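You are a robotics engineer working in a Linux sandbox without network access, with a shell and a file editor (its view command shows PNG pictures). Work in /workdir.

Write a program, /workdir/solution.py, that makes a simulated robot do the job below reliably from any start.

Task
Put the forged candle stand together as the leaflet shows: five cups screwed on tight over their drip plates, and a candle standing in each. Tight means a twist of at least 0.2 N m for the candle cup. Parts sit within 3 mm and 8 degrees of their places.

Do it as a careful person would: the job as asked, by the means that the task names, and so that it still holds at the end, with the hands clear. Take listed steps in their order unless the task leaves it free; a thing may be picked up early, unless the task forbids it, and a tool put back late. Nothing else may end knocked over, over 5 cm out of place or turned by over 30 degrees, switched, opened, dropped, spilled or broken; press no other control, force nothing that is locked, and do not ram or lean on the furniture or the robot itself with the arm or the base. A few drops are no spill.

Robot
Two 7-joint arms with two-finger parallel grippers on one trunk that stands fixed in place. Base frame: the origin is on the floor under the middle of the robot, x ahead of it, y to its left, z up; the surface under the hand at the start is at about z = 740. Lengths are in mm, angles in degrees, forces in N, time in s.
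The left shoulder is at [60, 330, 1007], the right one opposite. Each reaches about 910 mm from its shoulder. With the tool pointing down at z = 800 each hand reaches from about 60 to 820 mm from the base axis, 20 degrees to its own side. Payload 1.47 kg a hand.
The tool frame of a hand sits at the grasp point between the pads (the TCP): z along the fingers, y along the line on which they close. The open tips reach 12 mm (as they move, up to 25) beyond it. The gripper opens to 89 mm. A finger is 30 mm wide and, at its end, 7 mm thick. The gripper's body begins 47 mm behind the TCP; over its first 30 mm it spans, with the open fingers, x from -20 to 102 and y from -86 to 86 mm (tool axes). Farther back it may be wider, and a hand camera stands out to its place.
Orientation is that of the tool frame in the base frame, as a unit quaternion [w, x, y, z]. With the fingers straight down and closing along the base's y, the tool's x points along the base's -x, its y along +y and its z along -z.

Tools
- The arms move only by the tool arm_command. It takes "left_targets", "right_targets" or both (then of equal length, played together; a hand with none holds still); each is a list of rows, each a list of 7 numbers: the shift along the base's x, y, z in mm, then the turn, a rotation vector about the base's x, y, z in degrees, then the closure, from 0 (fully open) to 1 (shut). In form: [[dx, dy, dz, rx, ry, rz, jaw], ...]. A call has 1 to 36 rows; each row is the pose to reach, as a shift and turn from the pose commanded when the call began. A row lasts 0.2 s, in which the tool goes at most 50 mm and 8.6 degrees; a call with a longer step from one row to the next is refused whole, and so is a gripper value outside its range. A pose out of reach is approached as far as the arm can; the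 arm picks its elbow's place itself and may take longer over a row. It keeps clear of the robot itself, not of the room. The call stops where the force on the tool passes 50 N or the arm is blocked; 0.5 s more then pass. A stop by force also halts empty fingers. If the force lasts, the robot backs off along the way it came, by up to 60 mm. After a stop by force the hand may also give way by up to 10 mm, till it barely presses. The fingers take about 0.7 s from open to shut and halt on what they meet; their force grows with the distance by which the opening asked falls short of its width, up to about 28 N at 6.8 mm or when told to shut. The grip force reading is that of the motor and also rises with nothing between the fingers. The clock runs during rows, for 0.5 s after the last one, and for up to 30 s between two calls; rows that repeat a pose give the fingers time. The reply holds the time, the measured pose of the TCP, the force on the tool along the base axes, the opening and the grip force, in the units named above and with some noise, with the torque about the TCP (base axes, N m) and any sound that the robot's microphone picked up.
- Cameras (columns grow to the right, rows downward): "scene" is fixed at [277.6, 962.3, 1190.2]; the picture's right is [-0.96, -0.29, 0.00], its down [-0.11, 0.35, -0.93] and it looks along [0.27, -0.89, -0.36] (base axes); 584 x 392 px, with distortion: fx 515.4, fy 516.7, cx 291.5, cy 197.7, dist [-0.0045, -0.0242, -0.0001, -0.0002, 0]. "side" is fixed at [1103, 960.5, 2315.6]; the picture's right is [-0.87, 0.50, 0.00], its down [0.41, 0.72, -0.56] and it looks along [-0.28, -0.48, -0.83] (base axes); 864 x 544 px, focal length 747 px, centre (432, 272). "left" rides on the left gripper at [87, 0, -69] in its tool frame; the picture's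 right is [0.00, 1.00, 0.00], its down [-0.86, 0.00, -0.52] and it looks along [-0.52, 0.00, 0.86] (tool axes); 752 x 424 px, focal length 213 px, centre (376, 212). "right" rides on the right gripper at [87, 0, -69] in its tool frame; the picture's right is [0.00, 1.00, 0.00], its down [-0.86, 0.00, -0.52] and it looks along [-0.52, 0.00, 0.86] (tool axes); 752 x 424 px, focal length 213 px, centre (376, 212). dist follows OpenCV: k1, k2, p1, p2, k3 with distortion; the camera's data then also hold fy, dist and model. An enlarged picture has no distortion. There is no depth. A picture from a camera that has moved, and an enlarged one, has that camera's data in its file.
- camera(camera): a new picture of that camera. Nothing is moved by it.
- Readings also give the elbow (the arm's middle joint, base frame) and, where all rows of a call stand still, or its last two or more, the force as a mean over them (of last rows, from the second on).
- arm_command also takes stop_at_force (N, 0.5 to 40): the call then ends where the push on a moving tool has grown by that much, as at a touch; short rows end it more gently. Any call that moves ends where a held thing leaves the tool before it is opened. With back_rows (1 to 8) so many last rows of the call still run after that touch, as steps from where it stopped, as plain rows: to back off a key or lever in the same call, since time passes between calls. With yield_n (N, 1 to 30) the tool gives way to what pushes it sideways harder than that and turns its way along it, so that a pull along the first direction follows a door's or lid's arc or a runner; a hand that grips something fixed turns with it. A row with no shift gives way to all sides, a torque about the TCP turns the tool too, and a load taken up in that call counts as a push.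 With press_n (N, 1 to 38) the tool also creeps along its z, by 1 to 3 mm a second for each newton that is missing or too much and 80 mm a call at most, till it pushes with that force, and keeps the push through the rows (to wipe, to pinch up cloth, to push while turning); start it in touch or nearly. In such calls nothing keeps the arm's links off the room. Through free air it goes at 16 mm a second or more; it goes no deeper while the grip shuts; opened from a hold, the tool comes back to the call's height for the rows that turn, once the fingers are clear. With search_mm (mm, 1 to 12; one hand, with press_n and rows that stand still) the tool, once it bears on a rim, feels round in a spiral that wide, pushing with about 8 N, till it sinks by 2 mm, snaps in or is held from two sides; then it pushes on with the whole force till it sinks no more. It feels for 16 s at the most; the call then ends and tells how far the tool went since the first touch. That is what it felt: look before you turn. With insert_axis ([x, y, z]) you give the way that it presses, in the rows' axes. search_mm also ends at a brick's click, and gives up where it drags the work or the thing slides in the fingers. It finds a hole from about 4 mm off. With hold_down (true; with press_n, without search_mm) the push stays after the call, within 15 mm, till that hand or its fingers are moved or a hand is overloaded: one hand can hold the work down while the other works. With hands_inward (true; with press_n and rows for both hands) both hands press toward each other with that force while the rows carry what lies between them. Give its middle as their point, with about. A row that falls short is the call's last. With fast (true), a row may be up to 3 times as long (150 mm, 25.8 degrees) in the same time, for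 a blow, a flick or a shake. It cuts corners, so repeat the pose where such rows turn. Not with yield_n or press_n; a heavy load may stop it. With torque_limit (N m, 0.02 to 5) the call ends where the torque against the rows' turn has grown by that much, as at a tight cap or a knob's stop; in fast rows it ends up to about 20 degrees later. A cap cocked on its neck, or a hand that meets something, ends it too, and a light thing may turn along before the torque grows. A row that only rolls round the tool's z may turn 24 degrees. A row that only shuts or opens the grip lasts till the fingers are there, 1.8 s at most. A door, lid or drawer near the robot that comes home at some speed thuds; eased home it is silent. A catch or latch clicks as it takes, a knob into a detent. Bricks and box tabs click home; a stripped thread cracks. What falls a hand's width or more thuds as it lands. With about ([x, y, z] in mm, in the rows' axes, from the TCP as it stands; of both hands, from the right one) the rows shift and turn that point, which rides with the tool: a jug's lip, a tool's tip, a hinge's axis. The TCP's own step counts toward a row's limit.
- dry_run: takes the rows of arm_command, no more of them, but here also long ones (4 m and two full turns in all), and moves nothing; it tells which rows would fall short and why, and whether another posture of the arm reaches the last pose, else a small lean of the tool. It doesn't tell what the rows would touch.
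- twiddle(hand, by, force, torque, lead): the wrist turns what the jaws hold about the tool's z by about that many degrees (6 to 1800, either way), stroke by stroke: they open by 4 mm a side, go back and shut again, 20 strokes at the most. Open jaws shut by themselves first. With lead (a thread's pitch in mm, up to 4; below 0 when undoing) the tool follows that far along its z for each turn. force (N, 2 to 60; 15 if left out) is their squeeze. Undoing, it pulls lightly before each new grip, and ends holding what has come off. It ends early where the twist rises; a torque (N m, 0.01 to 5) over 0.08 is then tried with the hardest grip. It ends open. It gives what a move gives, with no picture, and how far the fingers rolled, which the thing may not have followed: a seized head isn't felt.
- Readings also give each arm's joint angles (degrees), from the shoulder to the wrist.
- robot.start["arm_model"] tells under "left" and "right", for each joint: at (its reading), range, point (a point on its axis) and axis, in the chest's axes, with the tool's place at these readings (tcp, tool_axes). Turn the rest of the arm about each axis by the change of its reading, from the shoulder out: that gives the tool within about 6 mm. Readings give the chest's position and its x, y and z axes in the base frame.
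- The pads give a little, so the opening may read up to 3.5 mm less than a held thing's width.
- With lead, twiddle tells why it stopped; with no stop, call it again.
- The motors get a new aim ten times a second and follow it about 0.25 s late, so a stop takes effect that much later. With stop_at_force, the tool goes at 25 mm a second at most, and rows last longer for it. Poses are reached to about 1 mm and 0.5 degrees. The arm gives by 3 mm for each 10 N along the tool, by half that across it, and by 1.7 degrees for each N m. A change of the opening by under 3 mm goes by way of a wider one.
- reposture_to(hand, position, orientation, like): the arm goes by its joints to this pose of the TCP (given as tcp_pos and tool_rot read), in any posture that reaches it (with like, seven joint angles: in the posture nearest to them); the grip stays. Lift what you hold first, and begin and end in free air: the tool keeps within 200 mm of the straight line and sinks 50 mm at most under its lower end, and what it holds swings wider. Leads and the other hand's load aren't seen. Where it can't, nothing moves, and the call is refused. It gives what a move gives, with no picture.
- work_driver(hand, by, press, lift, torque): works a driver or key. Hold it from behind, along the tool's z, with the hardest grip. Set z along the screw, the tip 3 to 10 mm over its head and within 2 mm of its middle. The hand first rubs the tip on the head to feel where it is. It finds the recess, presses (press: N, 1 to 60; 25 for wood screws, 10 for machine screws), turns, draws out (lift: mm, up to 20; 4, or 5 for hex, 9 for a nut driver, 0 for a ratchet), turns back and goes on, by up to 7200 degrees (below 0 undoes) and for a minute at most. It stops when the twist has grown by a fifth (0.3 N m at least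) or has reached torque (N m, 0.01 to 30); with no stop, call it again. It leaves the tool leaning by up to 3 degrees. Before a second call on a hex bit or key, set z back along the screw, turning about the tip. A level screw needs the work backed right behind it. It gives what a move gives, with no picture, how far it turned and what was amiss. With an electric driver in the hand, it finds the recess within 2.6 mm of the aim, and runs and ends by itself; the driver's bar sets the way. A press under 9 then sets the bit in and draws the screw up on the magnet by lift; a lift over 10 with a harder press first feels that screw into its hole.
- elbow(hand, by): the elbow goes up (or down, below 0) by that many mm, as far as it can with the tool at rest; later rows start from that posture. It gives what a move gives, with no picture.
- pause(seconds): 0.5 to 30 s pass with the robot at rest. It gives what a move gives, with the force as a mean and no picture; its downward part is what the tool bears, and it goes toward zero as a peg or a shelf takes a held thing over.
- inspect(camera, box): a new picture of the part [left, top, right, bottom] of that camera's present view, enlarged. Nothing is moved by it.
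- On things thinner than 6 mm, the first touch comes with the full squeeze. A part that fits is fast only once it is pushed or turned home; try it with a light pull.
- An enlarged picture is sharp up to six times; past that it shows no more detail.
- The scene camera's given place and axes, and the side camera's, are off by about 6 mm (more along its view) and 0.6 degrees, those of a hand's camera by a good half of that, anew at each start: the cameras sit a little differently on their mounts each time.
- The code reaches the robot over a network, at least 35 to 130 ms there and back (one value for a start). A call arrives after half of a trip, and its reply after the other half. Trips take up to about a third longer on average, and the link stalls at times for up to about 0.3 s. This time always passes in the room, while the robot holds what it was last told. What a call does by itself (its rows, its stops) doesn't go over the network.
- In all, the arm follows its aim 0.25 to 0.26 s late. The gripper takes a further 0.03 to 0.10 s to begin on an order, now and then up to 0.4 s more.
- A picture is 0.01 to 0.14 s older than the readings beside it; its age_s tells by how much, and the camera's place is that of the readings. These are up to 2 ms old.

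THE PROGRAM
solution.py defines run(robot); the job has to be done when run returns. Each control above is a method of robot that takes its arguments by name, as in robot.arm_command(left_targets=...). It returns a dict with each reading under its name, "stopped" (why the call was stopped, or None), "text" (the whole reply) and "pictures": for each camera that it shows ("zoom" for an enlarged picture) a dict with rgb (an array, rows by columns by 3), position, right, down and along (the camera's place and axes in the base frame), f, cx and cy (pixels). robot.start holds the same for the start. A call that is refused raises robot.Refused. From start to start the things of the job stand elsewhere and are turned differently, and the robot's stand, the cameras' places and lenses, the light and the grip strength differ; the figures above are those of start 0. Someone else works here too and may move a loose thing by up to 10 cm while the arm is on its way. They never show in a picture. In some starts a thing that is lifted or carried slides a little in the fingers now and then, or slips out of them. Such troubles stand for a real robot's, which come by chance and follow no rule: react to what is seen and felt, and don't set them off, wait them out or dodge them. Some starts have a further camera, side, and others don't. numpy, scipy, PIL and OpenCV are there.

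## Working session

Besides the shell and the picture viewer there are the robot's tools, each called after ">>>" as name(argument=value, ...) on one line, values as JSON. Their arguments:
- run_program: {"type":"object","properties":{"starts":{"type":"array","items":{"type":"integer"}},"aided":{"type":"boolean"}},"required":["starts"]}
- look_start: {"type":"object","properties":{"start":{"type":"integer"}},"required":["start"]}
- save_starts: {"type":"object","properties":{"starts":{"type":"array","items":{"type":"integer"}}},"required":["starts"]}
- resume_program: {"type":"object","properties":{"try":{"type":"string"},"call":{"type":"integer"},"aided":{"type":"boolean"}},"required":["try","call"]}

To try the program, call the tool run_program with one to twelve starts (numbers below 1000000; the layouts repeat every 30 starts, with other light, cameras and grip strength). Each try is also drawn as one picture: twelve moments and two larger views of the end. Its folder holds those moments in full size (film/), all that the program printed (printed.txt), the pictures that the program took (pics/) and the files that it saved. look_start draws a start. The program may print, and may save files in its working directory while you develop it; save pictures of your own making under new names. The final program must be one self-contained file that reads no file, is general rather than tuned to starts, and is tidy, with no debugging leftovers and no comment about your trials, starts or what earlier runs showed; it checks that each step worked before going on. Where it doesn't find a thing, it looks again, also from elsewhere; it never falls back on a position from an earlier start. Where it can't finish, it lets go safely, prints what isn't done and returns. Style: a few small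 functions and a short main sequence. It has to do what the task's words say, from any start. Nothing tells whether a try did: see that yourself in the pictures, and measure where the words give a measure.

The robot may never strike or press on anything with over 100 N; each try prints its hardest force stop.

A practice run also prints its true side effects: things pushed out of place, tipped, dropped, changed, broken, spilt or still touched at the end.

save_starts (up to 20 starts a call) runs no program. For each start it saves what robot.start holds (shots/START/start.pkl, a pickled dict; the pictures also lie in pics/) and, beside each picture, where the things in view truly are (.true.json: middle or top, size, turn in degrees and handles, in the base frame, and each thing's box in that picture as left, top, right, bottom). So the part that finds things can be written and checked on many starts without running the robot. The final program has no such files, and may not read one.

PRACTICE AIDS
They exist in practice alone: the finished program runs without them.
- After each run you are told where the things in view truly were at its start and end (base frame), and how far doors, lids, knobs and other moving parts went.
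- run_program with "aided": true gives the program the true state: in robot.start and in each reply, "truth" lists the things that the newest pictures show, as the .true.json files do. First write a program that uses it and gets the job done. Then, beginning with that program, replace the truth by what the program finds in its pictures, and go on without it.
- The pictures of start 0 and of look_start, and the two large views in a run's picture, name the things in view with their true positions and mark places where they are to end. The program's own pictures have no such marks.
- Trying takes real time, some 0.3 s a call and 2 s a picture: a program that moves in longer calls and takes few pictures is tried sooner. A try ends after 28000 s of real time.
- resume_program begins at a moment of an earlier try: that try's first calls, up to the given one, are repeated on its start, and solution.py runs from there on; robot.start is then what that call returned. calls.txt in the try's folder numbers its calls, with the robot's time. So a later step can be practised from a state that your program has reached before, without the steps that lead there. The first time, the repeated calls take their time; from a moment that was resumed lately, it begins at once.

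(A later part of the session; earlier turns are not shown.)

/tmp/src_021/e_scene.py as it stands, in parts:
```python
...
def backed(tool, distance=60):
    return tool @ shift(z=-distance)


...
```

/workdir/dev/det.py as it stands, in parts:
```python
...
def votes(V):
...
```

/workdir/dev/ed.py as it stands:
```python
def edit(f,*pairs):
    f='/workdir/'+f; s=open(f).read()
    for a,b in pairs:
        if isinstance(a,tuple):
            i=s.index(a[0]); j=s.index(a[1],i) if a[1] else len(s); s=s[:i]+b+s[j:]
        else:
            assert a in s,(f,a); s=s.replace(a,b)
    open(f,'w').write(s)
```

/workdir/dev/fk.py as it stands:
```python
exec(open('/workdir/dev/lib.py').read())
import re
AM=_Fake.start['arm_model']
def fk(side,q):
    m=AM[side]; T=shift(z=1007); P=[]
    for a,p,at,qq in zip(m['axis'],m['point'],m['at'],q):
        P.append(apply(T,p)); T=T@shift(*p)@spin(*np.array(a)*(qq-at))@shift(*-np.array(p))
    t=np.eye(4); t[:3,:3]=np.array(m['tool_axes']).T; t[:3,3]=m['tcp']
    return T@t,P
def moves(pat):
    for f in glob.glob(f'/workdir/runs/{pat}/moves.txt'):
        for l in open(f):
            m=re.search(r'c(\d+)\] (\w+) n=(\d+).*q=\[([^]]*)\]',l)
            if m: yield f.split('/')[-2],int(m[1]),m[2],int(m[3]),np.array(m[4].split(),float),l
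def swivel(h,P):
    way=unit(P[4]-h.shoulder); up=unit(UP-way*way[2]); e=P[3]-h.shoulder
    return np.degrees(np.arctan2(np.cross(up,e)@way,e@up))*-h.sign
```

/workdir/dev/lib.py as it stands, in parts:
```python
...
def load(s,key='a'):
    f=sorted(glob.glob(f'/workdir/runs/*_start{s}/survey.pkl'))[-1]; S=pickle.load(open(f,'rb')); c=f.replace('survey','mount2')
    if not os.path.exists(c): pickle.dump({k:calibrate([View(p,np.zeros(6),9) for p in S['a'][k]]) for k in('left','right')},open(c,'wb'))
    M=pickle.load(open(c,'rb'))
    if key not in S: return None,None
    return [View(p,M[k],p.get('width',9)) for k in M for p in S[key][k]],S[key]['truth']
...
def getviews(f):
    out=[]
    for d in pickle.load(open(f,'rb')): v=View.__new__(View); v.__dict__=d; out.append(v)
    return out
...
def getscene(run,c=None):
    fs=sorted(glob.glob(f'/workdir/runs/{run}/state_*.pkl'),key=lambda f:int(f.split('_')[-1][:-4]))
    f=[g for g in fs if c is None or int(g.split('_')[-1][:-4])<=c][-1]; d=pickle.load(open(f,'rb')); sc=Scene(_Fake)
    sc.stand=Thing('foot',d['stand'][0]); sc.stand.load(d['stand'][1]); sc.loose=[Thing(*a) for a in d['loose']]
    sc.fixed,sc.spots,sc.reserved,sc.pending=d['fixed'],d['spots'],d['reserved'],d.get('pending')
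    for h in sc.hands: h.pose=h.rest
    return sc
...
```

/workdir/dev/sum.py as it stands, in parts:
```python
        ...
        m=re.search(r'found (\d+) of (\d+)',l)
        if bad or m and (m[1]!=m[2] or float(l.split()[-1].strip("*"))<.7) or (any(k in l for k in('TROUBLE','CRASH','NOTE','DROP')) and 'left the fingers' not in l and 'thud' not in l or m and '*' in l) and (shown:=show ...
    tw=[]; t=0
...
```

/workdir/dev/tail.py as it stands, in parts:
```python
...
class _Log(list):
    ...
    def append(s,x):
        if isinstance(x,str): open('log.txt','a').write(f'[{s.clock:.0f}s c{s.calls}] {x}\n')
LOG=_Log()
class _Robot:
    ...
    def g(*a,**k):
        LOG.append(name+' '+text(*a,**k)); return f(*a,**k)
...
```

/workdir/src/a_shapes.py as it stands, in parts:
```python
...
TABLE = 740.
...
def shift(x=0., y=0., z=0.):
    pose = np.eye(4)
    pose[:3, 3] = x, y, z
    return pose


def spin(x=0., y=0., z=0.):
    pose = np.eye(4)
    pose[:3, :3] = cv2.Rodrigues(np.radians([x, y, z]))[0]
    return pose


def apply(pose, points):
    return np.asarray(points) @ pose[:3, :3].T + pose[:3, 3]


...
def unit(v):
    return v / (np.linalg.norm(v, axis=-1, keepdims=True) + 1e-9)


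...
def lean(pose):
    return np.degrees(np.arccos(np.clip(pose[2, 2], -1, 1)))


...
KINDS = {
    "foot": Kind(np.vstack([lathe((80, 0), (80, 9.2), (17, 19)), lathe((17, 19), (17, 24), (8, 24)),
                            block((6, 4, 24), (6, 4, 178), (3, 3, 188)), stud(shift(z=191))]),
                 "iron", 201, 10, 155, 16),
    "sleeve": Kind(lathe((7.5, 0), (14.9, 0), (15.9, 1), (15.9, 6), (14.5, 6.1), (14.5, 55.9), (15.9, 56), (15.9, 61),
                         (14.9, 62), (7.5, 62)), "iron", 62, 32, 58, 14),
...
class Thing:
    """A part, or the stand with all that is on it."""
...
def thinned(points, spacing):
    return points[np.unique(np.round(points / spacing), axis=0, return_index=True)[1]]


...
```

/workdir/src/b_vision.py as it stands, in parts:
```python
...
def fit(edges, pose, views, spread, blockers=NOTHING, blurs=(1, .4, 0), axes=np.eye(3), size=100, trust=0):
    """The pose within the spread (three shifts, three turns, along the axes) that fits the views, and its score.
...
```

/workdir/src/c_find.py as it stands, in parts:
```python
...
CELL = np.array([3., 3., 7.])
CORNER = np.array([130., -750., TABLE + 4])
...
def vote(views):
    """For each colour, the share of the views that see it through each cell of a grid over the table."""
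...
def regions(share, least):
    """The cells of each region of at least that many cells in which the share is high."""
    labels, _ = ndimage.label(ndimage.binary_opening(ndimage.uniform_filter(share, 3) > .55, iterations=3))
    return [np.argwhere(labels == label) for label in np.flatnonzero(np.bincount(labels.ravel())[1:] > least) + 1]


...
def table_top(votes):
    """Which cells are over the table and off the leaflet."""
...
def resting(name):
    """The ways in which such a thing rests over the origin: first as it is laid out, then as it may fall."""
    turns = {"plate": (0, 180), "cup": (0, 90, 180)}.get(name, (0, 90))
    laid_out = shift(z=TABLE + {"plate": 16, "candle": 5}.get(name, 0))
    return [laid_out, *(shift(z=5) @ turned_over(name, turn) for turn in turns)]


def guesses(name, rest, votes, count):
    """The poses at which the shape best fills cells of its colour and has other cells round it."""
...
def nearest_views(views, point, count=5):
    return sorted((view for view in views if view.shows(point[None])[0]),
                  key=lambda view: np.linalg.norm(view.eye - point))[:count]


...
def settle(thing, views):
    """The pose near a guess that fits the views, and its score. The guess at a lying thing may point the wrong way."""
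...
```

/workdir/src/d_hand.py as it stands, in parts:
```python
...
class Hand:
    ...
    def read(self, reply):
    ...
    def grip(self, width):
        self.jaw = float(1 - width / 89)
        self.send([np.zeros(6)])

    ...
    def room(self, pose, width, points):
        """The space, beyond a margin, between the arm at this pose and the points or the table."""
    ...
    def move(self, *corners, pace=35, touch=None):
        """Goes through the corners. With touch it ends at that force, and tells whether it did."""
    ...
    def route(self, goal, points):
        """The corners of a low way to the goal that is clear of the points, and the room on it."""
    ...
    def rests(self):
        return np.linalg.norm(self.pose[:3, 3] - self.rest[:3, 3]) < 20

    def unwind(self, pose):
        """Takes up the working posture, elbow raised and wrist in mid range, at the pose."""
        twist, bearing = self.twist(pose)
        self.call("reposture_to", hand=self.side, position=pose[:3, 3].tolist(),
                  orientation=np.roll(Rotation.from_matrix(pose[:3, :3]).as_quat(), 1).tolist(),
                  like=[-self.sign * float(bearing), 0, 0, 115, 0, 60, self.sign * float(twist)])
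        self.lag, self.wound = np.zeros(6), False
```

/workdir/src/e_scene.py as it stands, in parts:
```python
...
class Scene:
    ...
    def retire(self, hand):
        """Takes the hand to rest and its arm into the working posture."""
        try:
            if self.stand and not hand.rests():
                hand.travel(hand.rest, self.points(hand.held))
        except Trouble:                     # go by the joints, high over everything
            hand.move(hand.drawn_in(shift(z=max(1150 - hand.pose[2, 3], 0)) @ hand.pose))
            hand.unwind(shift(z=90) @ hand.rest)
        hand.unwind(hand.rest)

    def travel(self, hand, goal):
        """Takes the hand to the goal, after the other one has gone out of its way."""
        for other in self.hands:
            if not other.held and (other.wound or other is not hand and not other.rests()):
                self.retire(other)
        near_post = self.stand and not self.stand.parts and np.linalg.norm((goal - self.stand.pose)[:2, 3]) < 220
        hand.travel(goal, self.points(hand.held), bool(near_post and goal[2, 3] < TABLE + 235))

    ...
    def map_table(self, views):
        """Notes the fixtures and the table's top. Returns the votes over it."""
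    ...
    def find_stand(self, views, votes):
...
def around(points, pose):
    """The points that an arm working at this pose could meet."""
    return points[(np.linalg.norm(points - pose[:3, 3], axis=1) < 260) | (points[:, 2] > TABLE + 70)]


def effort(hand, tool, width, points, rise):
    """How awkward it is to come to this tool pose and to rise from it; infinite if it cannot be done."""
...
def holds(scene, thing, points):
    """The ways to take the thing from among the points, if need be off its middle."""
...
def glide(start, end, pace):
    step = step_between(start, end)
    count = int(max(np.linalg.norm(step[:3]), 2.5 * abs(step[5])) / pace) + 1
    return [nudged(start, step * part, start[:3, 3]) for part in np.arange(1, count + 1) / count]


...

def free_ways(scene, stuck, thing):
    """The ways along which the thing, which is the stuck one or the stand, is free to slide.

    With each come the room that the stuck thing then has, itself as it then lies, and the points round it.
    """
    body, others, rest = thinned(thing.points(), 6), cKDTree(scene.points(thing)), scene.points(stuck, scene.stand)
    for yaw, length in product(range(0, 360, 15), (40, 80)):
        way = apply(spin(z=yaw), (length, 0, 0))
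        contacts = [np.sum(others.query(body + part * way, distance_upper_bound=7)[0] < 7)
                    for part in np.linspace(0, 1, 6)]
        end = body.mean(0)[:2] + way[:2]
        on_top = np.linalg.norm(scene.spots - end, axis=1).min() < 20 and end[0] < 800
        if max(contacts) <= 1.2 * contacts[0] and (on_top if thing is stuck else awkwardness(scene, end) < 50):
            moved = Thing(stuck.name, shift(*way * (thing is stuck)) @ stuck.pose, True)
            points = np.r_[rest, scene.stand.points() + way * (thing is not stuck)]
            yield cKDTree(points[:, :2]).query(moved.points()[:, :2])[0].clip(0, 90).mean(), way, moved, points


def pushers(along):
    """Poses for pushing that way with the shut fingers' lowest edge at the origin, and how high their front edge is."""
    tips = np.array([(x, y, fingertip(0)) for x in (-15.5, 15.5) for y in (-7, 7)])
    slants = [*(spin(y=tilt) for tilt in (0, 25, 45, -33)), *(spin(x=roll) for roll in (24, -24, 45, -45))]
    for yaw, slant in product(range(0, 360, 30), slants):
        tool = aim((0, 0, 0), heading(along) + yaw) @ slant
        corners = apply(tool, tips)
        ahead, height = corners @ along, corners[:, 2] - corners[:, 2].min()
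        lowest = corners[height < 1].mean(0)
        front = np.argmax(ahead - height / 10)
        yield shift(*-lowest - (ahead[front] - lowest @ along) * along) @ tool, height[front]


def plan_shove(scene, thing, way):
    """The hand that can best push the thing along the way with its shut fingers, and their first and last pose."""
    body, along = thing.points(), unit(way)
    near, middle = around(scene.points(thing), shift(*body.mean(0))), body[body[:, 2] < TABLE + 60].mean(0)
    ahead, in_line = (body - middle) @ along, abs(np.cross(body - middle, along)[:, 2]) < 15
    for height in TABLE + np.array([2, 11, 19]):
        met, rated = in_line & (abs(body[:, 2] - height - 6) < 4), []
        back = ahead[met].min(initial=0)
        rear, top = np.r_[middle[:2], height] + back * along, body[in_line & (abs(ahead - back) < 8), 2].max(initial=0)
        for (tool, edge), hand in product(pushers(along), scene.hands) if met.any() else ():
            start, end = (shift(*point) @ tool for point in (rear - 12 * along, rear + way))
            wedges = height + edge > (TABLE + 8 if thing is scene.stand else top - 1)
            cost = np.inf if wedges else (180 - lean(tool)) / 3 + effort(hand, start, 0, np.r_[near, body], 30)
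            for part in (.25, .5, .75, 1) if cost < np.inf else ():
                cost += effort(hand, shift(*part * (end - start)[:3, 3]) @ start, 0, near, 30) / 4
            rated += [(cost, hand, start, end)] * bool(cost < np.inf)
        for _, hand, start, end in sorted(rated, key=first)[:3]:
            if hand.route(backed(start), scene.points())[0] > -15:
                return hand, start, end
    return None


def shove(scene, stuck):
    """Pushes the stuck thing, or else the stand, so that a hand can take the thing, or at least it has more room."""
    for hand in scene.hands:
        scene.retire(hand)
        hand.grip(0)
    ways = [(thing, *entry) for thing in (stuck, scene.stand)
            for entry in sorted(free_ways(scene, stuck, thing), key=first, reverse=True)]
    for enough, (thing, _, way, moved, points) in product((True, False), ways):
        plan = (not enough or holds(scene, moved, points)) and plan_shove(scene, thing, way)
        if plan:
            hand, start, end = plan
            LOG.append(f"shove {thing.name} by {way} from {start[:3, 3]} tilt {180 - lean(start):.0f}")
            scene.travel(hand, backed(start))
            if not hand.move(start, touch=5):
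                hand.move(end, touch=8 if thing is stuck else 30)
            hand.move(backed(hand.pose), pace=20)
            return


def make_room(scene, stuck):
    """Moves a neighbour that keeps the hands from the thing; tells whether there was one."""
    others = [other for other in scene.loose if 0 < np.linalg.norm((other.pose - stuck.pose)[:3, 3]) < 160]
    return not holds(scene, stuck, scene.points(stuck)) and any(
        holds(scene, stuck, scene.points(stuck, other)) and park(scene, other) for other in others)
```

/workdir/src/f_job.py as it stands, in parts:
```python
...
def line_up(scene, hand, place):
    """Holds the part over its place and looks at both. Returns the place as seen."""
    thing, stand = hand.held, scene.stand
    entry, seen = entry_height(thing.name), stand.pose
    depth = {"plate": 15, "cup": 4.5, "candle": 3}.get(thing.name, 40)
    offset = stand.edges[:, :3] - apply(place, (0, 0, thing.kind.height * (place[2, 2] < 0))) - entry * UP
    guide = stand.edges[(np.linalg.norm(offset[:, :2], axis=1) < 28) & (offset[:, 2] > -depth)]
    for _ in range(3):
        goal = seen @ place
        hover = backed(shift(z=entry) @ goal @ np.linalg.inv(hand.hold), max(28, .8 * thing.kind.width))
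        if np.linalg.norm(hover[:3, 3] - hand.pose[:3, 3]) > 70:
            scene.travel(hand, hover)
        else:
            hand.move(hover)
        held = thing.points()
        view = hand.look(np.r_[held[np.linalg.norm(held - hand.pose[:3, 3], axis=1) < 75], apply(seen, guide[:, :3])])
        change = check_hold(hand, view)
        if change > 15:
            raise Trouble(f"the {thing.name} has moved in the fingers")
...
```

```bash
cd /workdir; cat > /tmp/t.py <<'E'
exec(open('/workdir/dev/fk.py').read())
b=np.array([-45.4,-25.9,-.5,126.5,-.4,79.3,4.1])
for a in ([-153,49,131,124,-34,93,38],[-168,39,138,125,-25,86,28]):
    print([fk('left',a+(b-a)*t)[0][:3,3].round().astype(int).tolist() for t in np.linspace(0,1,7)])
E
python3 /tmp/t.py; grep -E " c(14[4-9]|150)\]" runs/050_start60/moves.txt | sed 's/ T=\[[^]]*\]//' | cut -c1-200; grep -l "found no way" runs/*/printed.txt
python3 - <<'E'
exec(open('/workdir/dev/fk.py').read())
n=Counter(); 
for run,c,side,k,q,l in moves('04[0-9]_*'):
    n[run]+=0
    if max(abs(q[0]),abs(q[2]))>120: n[run]+=1
print(len(n),{k:v for k,v in n.items() if v})
E
rm -rf /tmp/s2; cp -r src /tmp/s2; sed -i 's/for thing in (stuck, scene.stand)$/for thing in (stuck,)/' /tmp/s2/e_scene.py
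(SRC=/tmp/s2/ timeout 300 python3 dev/t_chain.py 2 60 near cup plate spindle > /tmp/r1.txt 2>&1 &) ; SRC=/tmp/s2/ timeout 300 python3 dev/t_chain.py 1 60 near candle > /tmp/r0.txt 2>&1; while pgrep -f t_chain.py >/dev/null; do sleep 2; done; cat /tmp/r0.txt /tmp/r1.txt | grep -v "OK shove:[a-z]* | \(move \)*up" | cut -c1-300
```

```text
[[297, 580, 1056], [318, 549, 956], [305, 536, 897], [288, 547, 886], [286, 568, 919], [295, 580, 984], [300, 580, 1060]]
[[300, 581, 1062], [316, 562, 965], [305, 553, 907], [291, 562, 896], [288, 578, 929], [296, 585, 991], [300, 580, 1060]]
[299s c144] left n=1 [0.  0.  0.  0.  0.  0.  0.5] -> [483.7, 565.9, 811.6] w=45.1 F=[0.2, -0.3, 0.5] q=[-110   39   72  141 -139   27  107] 
[300s c145] left n=3 [-30.8 -17.3  35.4   0.    0.    0.    0.5] -> [453.5, 547.9, 847.9] w=45.1 F=[0.0, -0.6, -0.3] q=[-127   30   88  148 -134   21  109] 
[303s c146] left n=10 [-153.4   31.2  212.7  -28.6   34.8   19.1    0.5] -> [296.9, 578.4, 1061.3] w=45.1 F=[-0.3, 0.8, 0.2] q=[-154   48  132  124  -33   93   37] 
[308s c148] left n=1 [0. 0. 0. 0. 0. 0. 1.] -> [300.2, 579.9, 1059.8] w=0.0 F=[-0.5, -0.2, 1.0] q=[-46 -26   0 127   0  79   4] 
[309s c150] right n=1 [0. 0. 0. 0. 0. 0. 1.] -> [300.0, -580.0, 1059.9] w=0.1 F=[0.5, 0.1, -0.2] q=[-45 -26   0 126   0  79   4] 
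runs/013_start1/printed.txt
runs/013_start10/printed.txt
runs/013_start4/printed.txt
runs/049_start60/printed.txt
46 {'049_start60': 3, '045_start74': 9, '041_start85': 8, '041_start70': 8, '046_start60': 17, '041_start72': 7, '040_start60': 17, '041_start84': 2, '040_start68': 7, '040_start63': 6, '041_start77': 8, '049_start63': 12, '049_start65': 3, '040_start65': 2, '048_start80': 2, '040_start67': 1, '040_start62': 12, '045_start76': 4, '046_start80': 15, '049_start66': 14, '046_start81': 11, '041_start75': 7, '046_start63': 13, '049_start64': 2, '046_start78': 8, '049_start62': 10, '041_start86': 1, '042_start67': 7, '040_start66': 7, '045_start69': 6, '049_start67': 8, '041_start82': 8, '040_start64': 2, '045_start89': 1, '045_start86': 3, '045_start87': 1}
7 045_start87 candle [ 432. -170.] rel [  30. -108.] FAIL shove:candle | shove:candle | 113s
11 040_start62 candle [452. -11.] rel [ 75. -70.] OK shove:candle | shove:candle | shove:candle | up 73s
10 045_start69 cup [320.   1.] rel [-100.   21.] OK shove:cup | shove:cup | shove:cup | move up 114s
11 041_start72 cup [ 343. -115.] rel [-77. -75.] FAIL 60s
```

```bash
cd /workdir; python3 - <<'E'
import sys; sys.path.insert(0,'dev')
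from ed import edit
edit('src/e_scene.py',('''            hand.unwind(shift(z=90) @ hand.rest)
        hand.unwind(hand.rest)
''','''            hand.unwind(shift(z=90) @ hand.rest)
        try:
            hand.unwind(hand.rest)
        except Trouble:                     # once it is out of the way, the arm can also work on as it is
            if not hand.rests():
                raise
'''),
(('def free_ways','def pushers'),'''def free_ways(scene, thing):
    """The ways along which the thing is free to slide, first those that give it the most room."""
    body, points, rated = thinned(thing.points(), 6), scene.points(thing), []
    others, plots = cKDTree(points), cKDTree(points[:, :2])
    for yaw, length in product(range(0, 360, 15), (40, 80)):
        way = apply(spin(z=yaw), (length, 0, 0))
        contacts = [np.sum(others.query(body + part * way, distance_upper_bound=7)[0] < 7)
                    for part in np.linspace(0, 1, 6)]
        end = body.mean(0)[:2] + way[:2]
        if max(contacts) <= 1.2 * contacts[0] and np.linalg.norm(scene.spots - end, axis=1).min() < 20 and end[0] < 800:
            rated.append((-plots.query((body + way)[:, :2])[0].clip(0, 90).mean(), way))
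    return [way for _, way in sorted(rated, key=first)]


'''),
(('def plan_shove','def make_room'),'''def plan_shove(scene, thing, way):
    """The hand that can best push the thing along the way, and its first and last pose, or None."""
    body, along, middle = thing.points(), unit(way), thing.points().mean(0)
    near = around(scene.points(thing), shift(*middle))
    ahead, in_line = (body - middle) @ along, abs(np.cross(body - middle, along)[:, 2]) < 15
    for height in TABLE + np.array([2, 11, 19]):
        met, rated = in_line & (abs(body[:, 2] - height - 6) < 4), []
        rear = np.r_[middle[:2], height] + ahead[met].min(initial=0) * along
        tools = [tool for tool, edge in pushers(along) if height + edge < body[:, 2].max() - 1]     # others ride up
        for tool, hand in product(tools, scene.hands) if met.any() else ():
            start, end = (shift(*point) @ tool for point in (rear - 12 * along, rear + way))
            cost = (180 - lean(tool)) / 3 + effort(hand, start, 0, np.r_[near, body], 30)
            for pose in glide(start, end, 25) if cost < np.inf else ():
                cost += effort(hand, pose, 0, near, 30) / 4
            if cost < np.inf:
                rated.append((cost, hand, start, end))
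        for _, hand, start, end in sorted(rated, key=first)[:3]:
            if hand.route(backed(start), scene.points())[0] > -15:
                return hand, start, end
    return None


def shove(scene, thing):
    """Pushes the thing with shut fingers to where a hand can take it, or at least where it has more room."""
    for hand in scene.hands:
        scene.retire(hand)
        hand.grip(0)
    points = scene.points(thing)
    for enough, way in product((True, False), free_ways(scene, thing)):
        moved = Thing(thing.name, shift(*way) @ thing.pose, True)
        plan = enough == bool(holds(scene, moved, points)) and plan_shove(scene, thing, way)
        if plan:
            hand, start, end = plan
            LOG.append(f"shove {thing.name} by {way} from {start[:3, 3]} tilt {180 - lean(start):.0f}")
            scene.travel(hand, backed(start))
            if not hand.move(start, touch=5):
                hand.move(end, touch=8)
            hand.move(backed(hand.pose), pace=20)
            return


'''))
edit('src/f_job.py',('''        hover = backed(shift(z=entry) @ goal @ np.linalg.inv(hand.hold), max(28, .8 * thing.kind.width))
''','''        tool = shift(z=entry) @ goal @ np.linalg.inv(hand.hold)
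        hover = backed(tool, max(28, .8 * thing.kind.width) + 2 * max(145 - lean(tool), 0))     # to see past the part
'''))
E
for r in 63 67 65; do echo == $r; grep -v "fixture\|confirm\|twiddle\|thread\|lower\|line_up\|free_hands" runs/049_start$r/log.txt | awk '/DROP/{on=1} on' | grep "DROP\|TROUBLE\|found\|put_down\|shove\|NOTE\|sight 0.[0-5]" | sed 's/lacking {} lowest//' | cut -c1-150; done
```

```text
== 63
[1138s c422] DROP ('cup', 4) at [516.3 -76.1 884.6]
[1140s c424] TROUBLE the cup left the fingers
[1218s c466] found 6 of 6  cup [ 339 -583  753] 90 0.64*; candle [405 392 745] 0 0.90
[1234s c470]   fit#76 sight 0.25 at [ 339.6 -580.2  755.4] moved [  0.2   3.3   2.8 -11.9   3.1   0.3]
[1234s c470] TROUBLE the cup is not where it was
[1310s c512] found 6 of 6  cup [ 385 -584  755] 90 0.66*; candle [405 392 745] 0 0.92
[1325s c516]   fit#78 sight 0.19 at [ 384.1 -579.8  758.6] moved [ -0.7   4.    3.3 -12.   -0.    0.5]
[1325s c516] TROUBLE the cup is not where it was
[1401s c558] found 6 of 6  candle [405 392 745] 0 0.91; candle [398 447 745] 0 0.98
[1418s c565] put_down cup at [ 466.7 -317.1  740. ] lean 0 [ 468.6 -317.1  782.9] yaw 0 tilt 25
[1536s c598] DROP ('candle', 0) at [530.3 -73.2 837.7]
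[1538s c600] TROUBLE the candle left the fingers
[1606s c638] found 5 of 5  candle [532 -71 741] 3 0.86*; candle [405 392 745] 0 0.88
[1741s c717] NOTE heard: thud
[1741s c717] DROP ('candle', 4) at [403.7  56.2 929.7]
[1744s c719] TROUBLE the candle left the fingers
[1832s c768] found 1 of 1  candle [396  66 750] 88 1.03*
[1852s c777] put_down candle at [607.2 123.7 750.5] lean 88 [583.3 165.  771. ] yaw -60 tilt 13
[1871s c790] put_down candle at [610.9 210.  740. ] lean 0 [620.4 226.4 800.7] yaw 60 tilt 33
[1936s c829] TEST shove from [400.8 -60.2 740. ] by [-10.4 -38.6   0. ] z axis [-1.1 -3.9 -9.1] y axis [-2.4 -8.8  4.1]
== 67
[799s c322] DROP ('cup', 3) at [535.3  32.8 855.5]
[801s c324] TROUBLE the cup left the fingers
[885s c368] found 7 of 7  candle [419 249 746] 2 1.02*; candle [407 302 747] 1 1.04*
[1003s c394] TROUBLE no clear way for the right hand
[1083s c436] found 6 of 6  candle [396 357 745] 0 0.77; candle [440 138 745] 0 0.92
[1109s c446] put_down cup at [609.3 186.9 740. ] lean 0 [607.7 187.8 782.9] yaw -30 tilt 25
[1295s c515] DROP ('candle', 2) at [ 489.9 -136.9  871.4]
[1297s c517] TROUBLE the candle left the fingers
[1381s c562] found 3 of 3  candle [ 493 -136  742] 1 1.01*; candle [396 357 745] 0 0.92
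[1456s c612] DROP ('candle', 4) at [ 504.  -129.7  899.6]
[1459s c614] TROUBLE the candle left the fingers
[1546s c663] found 1 of 1  candle [ 505 -128  742] 0 1.09*
[1591s c694] TEST shove from [427.  -21.6 740. ] by [28.3 28.3  0. ] z axis [ 2.9  2.9 -9.1] y axis [-6.5 -6.5 -4.1]
== 65
[770s c317] DROP ('cup', 2) at [ 429.  -206.7  855.7]
[772s c319] TROUBLE the cup left the fingers
[858s c365] found 8 of 8  candle [524 376 745] 0 0.96; candle [525 432 745] 0 0.98
[1032s c392] put_down cup at [ 441.9 -316.9  740. ] lean 0 [ 441.9 -316.9  781.8] yaw 0 tilt 15
[1181s c424] put_down cup at [371.1 161.5 740. ] lean 0 [371.1 161.6 781.8] yaw 60 tilt 15
[1392s c497] NOTE heard: thud
[1392s c497] DROP ('candle', 2) at [410.   21.5 915. ]
[1394s c499] TROUBLE the candle left the fingers
[1476s c543] found 3 of 3  candle [417  27 751] 88 1.29*; candle [524 432 745] 0 0.91
[1546s c586] put_down candle at [682.8 210.8 740.3] lean 2 [661.5 210.8 794.1] yaw 0 tilt 53
[1573s c601] NOTE heard: thud
[1573s c601] DROP ('candle', 4) at [402.4  51.  913.8]
[1576s c603] TROUBLE the candle left the fingers
[1668s c651] found 1 of 1  candle [393  49 752] 89 1.14*
[1678s c656] shove candle by [-20.7  77.3   0. ] from [358.7  11.1 779.9] tilt 33
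[1696s c660] TROUBLE no hand can take the candle
[1784s c707] found 1 of 1  candle [382 104 752] 90 1.16*
[1803s c716] put_down candle at [703.2 147.7 750.6] lean 90 [677.9 191.5 767.5] yaw -60 tilt 0
[1822s c729] put_down candle at [681.2 281.5 740. ] lean 0 [681.2 262.6 800.7] yaw -90 tilt 33
[1886s c769] TEST shove from [418.8 -79.8 740. ] by [ 0. 40.  0.] z axis [ 0.   4.1 -9.1] y axis [-0.  -9.1 -4.1]
```

```bash
cd /workdir; awk -F'[c\\]]' '$2>=384 && $2<=446' runs/049_start67/log.txt | grep -v "fixture\|confirm" | cut -c1-150; ls runs/049_start63/views*; cat > /tmp/t.py <<'E'
exec(open('/workdir/dev/lib.py').read())
for c in sorted(int(g.split('_')[-1][:-4]) for g in glob.glob('/workdir/runs/049_start63/views_*.pkl')):
    if not 430<c<570: continue
    V=getviews(f'/workdir/runs/049_start63/views_{c}.pkl'); sc=getscene('049_start63',c); votes=sc.map_table(V); sc.find_stand(V,votes); print(c,len(V))
    for way,rest in enumerate(resting('cup')):
        for k,(fill,pose) in enumerate(guesses('cup',rest,votes,25)):
            if np.hypot(*(pose[:2,3]-(516,-76)))<30:
                t=time.time(); p,s=settle(Thing('cup',pose,way>0),V); t1=time.time()
                p2,s2=fit(KINDS['cup'].edges,p,nearest_views(V,p[:3,3]),(5,5,0,0,0,0),sc.stand.points(),blurs=(2,0),size=50)
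                print('  way',way,'rank',k,f'fill {fill:.2f} score {s:.2f} blocked {s2:.2f}',p[:3,3],f'{t1-t:.2f} {time.time()-t1:.2f}')
E
python3 /tmp/t.py
```

```text
[912s c384]   fit#70 check_hold 1.02 at [547.9 -49.5 909.9] moved [-0.   0.1 -0.   0.3 -0.   0. ]
[912s c384]   fit#71 line_up 0.92 at [427.7 -21.6 740. ] moved [0.8 0.  0.  0.  0.  0. ]
[912s c384]   fit#72 line_up 0.70 at [427.5 -21.6 740. ] moved [-0.2 -0.   0.   0.   0.   0. ]
[915s c387] lower cup: entry 8.5 end -2.0 left 2.6 miss [-0.2 -0.2  2.6  0.1  0.  -0.2] F [ 0.6 -0.1  0.4]
[976s c388] twiddle  | fingers rolled: 1060.0 | strokes: 7 z 911.3
[997s c389] twiddle  | fingers rolled: 45.0 | strokes: 2 | stopped: the twist at the wrist rose to the torque asked for z 911.3
[1003s c394] mount cup cpu 45
[1003s c394] take cup right [535.9  34.9 782.9] yaw 60 tilt 25
[1003s c394] TROUBLE no clear way for the right hand
[1003s c394] free_hands  cpu 47
[1072s c433] stand 0.74
[1083s c436] found 6 of 6 lacking {} lowest candle [396 357 745] 0 0.77; candle [440 138 745] 0 0.92
[1083s c436] mount cup cpu 60
[1083s c436] take cup left [536.1  34.8 782.9] yaw -135 tilt 25
[1103s c442]   fit#75 sight 1.08 at [534.6  32.6 740. ] moved [-0.2 -1.   0.   0.   0.   0. ]
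[1109s c446] put_down cup at [609.3 186.9 740. ] lean 0 [607.7 187.8 782.9] yaw -30 tilt 25
runs/049_start63/views_39.pkl
runs/049_start63/views_463.pkl
runs/049_start63/views_509.pkl
runs/049_start63/views_555.pkl
runs/049_start63/views_638.pkl
runs/049_start63/views_759.pkl
runs/049_start63/views_85.pkl
463 16
  way 0 rank 17 fill 0.58 score 0.65 blocked 0.84 [516.75 -76.22 740.  ] 0.02 0.03
  way 1 rank 20 fill 0.54 score 0.64 blocked 0.84 [517.32 -76.73 740.14] 0.02 0.03
  way 2 rank 20 fill 0.58 score 0.31 blocked 0.33 [509.66 -97.04 762.48] 0.32 0.04
  way 3 rank 17 fill 0.53 score 0.43 blocked 0.53 [514.78 -75.83 779.84] 0.03 0.04
509 16
  way 0 rank 17 fill 0.58 score 0.72 blocked 0.92 [516.68 -76.06 740.  ] 0.02 0.04
  way 1 rank 19 fill 0.55 score 0.71 blocked 0.92 [517.19 -76.24 739.94] 0.03 0.04
  way 2 rank 18 fill 0.57 score 0.35 blocked 0.49 [532.   -91.29 758.45] 0.33 0.03
  way 3 rank 18 fill 0.53 score 0.45 blocked 0.54 [515.13 -75.64 779.81] 0.03 0.04
555 16
  way 0 rank 0 fill 0.58 score 0.73 blocked 0.94 [516.54 -76.08 740.  ] 0.02 0.03
  way 0 rank 2 fill 0.29 score 0.07 blocked 0.63 [509. -70. 740.] 0.02 0.03
  way 0 rank 3 fill 0.27 score 0.07 blocked 0.77 [512. -83. 740.] 0.02 0.03
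  way 0 rank 14 fill 0.15 score 0.13 blocked 0.24 [ 523.12 -100.4   740.  ] 0.02 0.03
  way 1 rank 0 fill 0.55 score 0.72 blocked 0.95 [516.78 -76.26 739.98] 0.02 0.03
  way 1 rank 5 fill 0.22 score 0.32 blocked 0.66 [511.55 -90.33 743.84] 0.02 0.03
  way 1 rank 13 fill 0.16 score 0.39 blocked 0.76 [524.65 -90.25 743.4 ] 0.02 0.03
  way 1 rank 15 fill 0.16 score 0.10 blocked 0.16 [491.83 -64.43 740.78] 0.02 0.03
  way 1 rank 24 fill 0.14 score 0.22 blocked 0.72 [528.64 -59.75 738.41] 0.02 0.03
  way 2 rank 0 fill 0.57 score 0.33 blocked 0.50 [527.6  -93.28 755.11] 0.28 0.03
  way 2 rank 4 fill 0.24 score 0.14 blocked 0.27 [ 485.12 -112.97  757.94] 0.29 0.03
  way 3 rank 0 fill 0.54 score 0.45 blocked 0.54 [514.35 -75.81 779.42] 0.02 0.03
  way 3 rank 8 fill 0.22 score 0.04 blocked 0.37 [515.51 -79.27 773.74] 0.02 0.03
```

```bash
cd /workdir; sed -n '1,/^def turned_over/p' src/c_find.py | sed -n '/^COLOURS/,/^def calibrate/p;/^def vote/,/^def fixtures/p'; cat > /tmp/t.py <<'E'
exec(open('/workdir/dev/lib.py').read())
ims=[]
for run,c in (('049_start63',463),('049_start63',555),('046_start78',427)):
    V=getviews(f'/workdir/runs/{run}/views_{c}.pkl'); votes=vote(V); top=table_top(votes)
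    im=(255*np.dstack([top*.6,votes['table'][...,0],(votes['iron']+votes['dark'])[...,3]]).clip(0,1)).astype('u1')[::-1,::-1]; ims.append(im)
cv2.imwrite('/tmp/m.png',np.hstack(ims))
E
python3 /tmp/t.py
```

```text
COLOURS = [*PALETTE, "white", "dark"]
CELL = np.array([3., 3., 7.])
CORNER = np.array([130., -750., TABLE + 4])
GRID = (340, 530, 14)


def colours(view):
    """For each pixel its place in COLOURS, from 1; 0 where the gripper shows."""
    image = np.log(cv2.GaussianBlur(view.rgb.astype("f4"), (0, 0), .6) + 10)
    spots = np.mgrid[250:850:8, -500:650:8, TABLE:TABLE + 1].reshape(3, -1).T
    u, v = view.pixel(spots).astype(int).T
    inside = (u > 100) & (u < 650) & (v > 0) & (v < 240)
    red, green, blue = (image - np.median(image[v[inside], u[inside]], 0)).transpose(2, 0, 1)
    found = np.argmin([np.min([np.hypot(1.7 * (red - green - a), green - blue - b) for a, b in shades], 0)
                       for shades in PALETTE.values()], 0)
    found[(found == 1) & (green > .15)] = COLOURS.index("white")
    found[(found == 0) & (green < -.5)] = COLOURS.index("dark")
    rows, columns = np.mgrid[4:len(found):8, 4:found.shape[1]:8]
    rays = np.c_[(np.c_[columns.ravel(), rows.ravel()] - view.middle) / view.f, np.ones(rows.size)] @ view.axes.T
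    free = cv2.erode(view.shows(view.eye + 300 * rays).reshape(rows.shape).astype("u1"), np.ones((3, 3)))
    return (found + 1).astype("u1") * cv2.resize(free, found.shape[::-1], interpolation=cv2.INTER_NEAREST)


def calibrate(views):
def vote(views):
    """For each colour, the share of the views that see it through each cell of a grid over the table."""
    votes = np.zeros((len(COLOURS), GRID[2], *GRID[:2]), "f4")
    spots = np.indices(GRID[:2]).transpose(1, 2, 0) * CELL[:2] + CORNER[:2]
    for view in views:
        found = colours(view)
        weight = np.clip(2.2 - np.linalg.norm(spots - view.eye[:2], axis=2) / 280, 0, 1).astype("f4")
        lens = np.c_[np.eye(3, 2) * view.f, np.r_[view.middle, 1]] @ view.axes.T
        for level in range(GRID[2]):
            warp = lens @ np.c_[(0, CELL[1], 0), (CELL[0], 0, 0), CORNER + level * CELL * UP - view.eye]
            seen = cv2.warpPerspective(found, warp, GRID[1::-1], flags=cv2.INTER_NEAREST | cv2.WARP_INVERSE_MAP)
            for index in range(len(COLOURS)):
                votes[index, level] += (seen == index + 1) * weight
    votes /= np.maximum(votes.sum(0), 1.2)
    return dict(zip(COLOURS, votes.transpose(0, 2, 3, 1)))


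def regions(share, least):
    """The cells of each region of at least that many cells in which the share is high."""
    labels, _ = ndimage.label(ndimage.binary_opening(ndimage.uniform_filter(share, 3) > .55, iterations=3))
    return [np.argwhere(labels == label) for label in np.flatnonzero(np.bincount(labels.ravel())[1:] > least) + 1]


def rectangles(share, least):
    """The pose, half length and half width of the rectangle round each large region."""
    for cells in regions(share, least):
        middle, sides, turn = cv2.minAreaRect((cells * CELL[:2] + CORNER[:2]).astype("f4"))
        yield shift(*middle, TABLE) @ spin(z=turn + 90 * (sides[0] < sides[1])), max(sides) / 2 - 3, min(sides) / 2 - 3


def box(x, y, height):
    points = np.mgrid[-x:x:40j, -y:y:40j, height:0:-20].reshape(3, -1).T
    return points[(points[:, 2] == height) | (abs(points[:, :2]) > (x - 1, y - 1)).any(1)]


def fixtures(views, votes):
```

View /tmp/m.png

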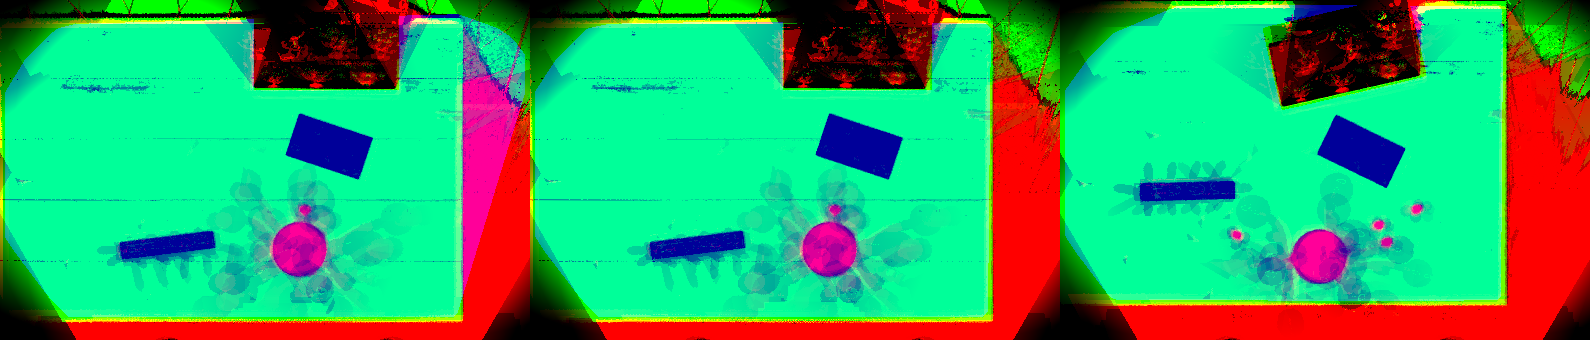

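```bash
cd /workdir; sed -n '/^def table_top/,/^def turned_over/p' src/c_find.py; cat > /tmp/t.py <<'E'
exec(open('/workdir/dev/lib.py').read())
GRID=(340,530,1); out={}
for f in sorted(glob.glob('/workdir/runs/04*/views_*.pkl')+glob.glob('/workdir/runs/039*/views_*.pkl'))[int(sys.argv[1])::2]:
    v=vote(getviews(f)); out[f[14:]]=(v['table'][...,0]*255).astype('u1')
pickle.dump(out,open(f'/tmp/tab{sys.argv[1]}.pkl','wb')); print(len(out))
E
(python3 /tmp/t.py 0 &) ; python3 /tmp/t.py 1; sleep 3
```

```text
def table_top(votes):
    """Which cells are over the table and off the leaflet."""
    top, wood = np.zeros(GRID[:2], "u1"), max(regions(votes["table"][..., 0], 0), key=len)
    cv2.fillConvexPoly(top, cv2.convexHull(wood[:, ::-1].astype("i4")), 1)
    top = cv2.erode(top, np.ones((11, 11)), borderValue=0)
    for pose, x, y in rectangles(votes["white"][..., 0], 2500):
        leaflet = (apply(pose, box(x + 9, y + 9, 1)) - CORNER) / CELL
        cv2.fillConvexPoly(top, cv2.convexHull(leaflet[:, 1::-1].astype("i4")), 0)
    return top > 0


def turned_over(name, turn):
85
85
```

```bash
cd /workdir; cat > /tmp/t.py <<'E'
exec(open('/workdir/dev/lib.py').read())
T={**pickle.load(open('/tmp/tab0.pkl','rb')),**pickle.load(open('/tmp/tab1.pkl','rb'))}
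def ext(share):
    w=max(regions(share,0),key=len)*CELL[:2]+CORNER[:2]; return np.r_[w.min(0),w.max(0),w[(w[:,0]>400)&(w[:,0]<700),1].min()]
n=0; R=[]
for k,t in sorted(T.items()):
    t=t/255.; a=ext(t); b=ext(ndimage.grey_opening(ndimage.uniform_filter(t,7),15)); R.append(b)
    if abs(a-b).max()>12 or abs(b[1]-b[4])>12: print(k,a,b)
print(np.min(R,0),np.max(R,0))
E
python3 /tmp/t.py | tail -30
```

```text
040_start67/views_39.pkl [ 181. -660. 1096.  753. -645.] [ 184. -660. 1096.  747. -645.]
042_start67/views_39.pkl [ 181. -669. 1096.  768. -648.] [ 184. -660. 1093.  747. -645.]
045_start87/views_39.pkl [ 184. -651. 1096.  747. -645.] [ 184. -651. 1147.  747. -645.]
046_start63/views_631.pkl [ 184. -750. 1120.  837. -549.] [ 184. -555. 1096.  837. -546.]
046_start81/views_385.pkl [ 184. -666. 1096.  747. -648.] [ 187. -651. 1093.  747. -645.]
049_start62/views_588.pkl [ 181. -552. 1096.  837. -546.] [ 184. -750. 1123.  837. -546.]
049_start63/views_463.pkl [ 184. -750. 1120.  837. -546.] [ 184. -552. 1093.  837. -546.]
049_start63/views_509.pkl [ 184. -750. 1120.  837. -549.] [ 184. -552. 1093.  837. -546.]
049_start63/views_638.pkl [ 184. -720. 1120.  837. -549.] [ 184. -555. 1093.  837. -546.]
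049_start63/views_759.pkl [ 181. -552. 1096.  837. -549.] [ 184. -750. 1147.  837. -546.]
049_start64/views_372.pkl [ 184. -750. 1096.  798. -597.] [ 184. -750. 1093.  798. -594.]
049_start64/views_474.pkl [ 184. -750. 1099.  798. -597.] [ 184. -744. 1093.  798. -594.]
049_start64/views_583.pkl [ 181. -747. 1120.  798. -597.] [ 184. -747. 1099.  798. -594.]
049_start65/views_642.pkl [ 181. -669. 1096.  747. -648.] [ 184. -657. 1147.  747. -645.]
049_start65/views_698.pkl [ 181. -669. 1096.  747. -648.] [ 184. -657. 1147.  747. -645.]
049_start67/views_363.pkl [ 181. -666. 1093.  750. -648.] [ 184. -660. 1093.  747. -645.]
049_start67/views_433.pkl [ 181. -669. 1096.  747. -648.] [ 184. -660. 1093.  747. -645.]
049_start67/views_557.pkl [ 181. -669. 1096.  747. -648.] [ 184. -660. 1096.  747. -645.]
049_start67/views_654.pkl [ 181. -669. 1096.  747. -648.] [ 184. -651. 1096.  747. -645.]
[ 181. -750. 1093.  645. -750.] [ 235. -501. 1147.  837. -498.]
```

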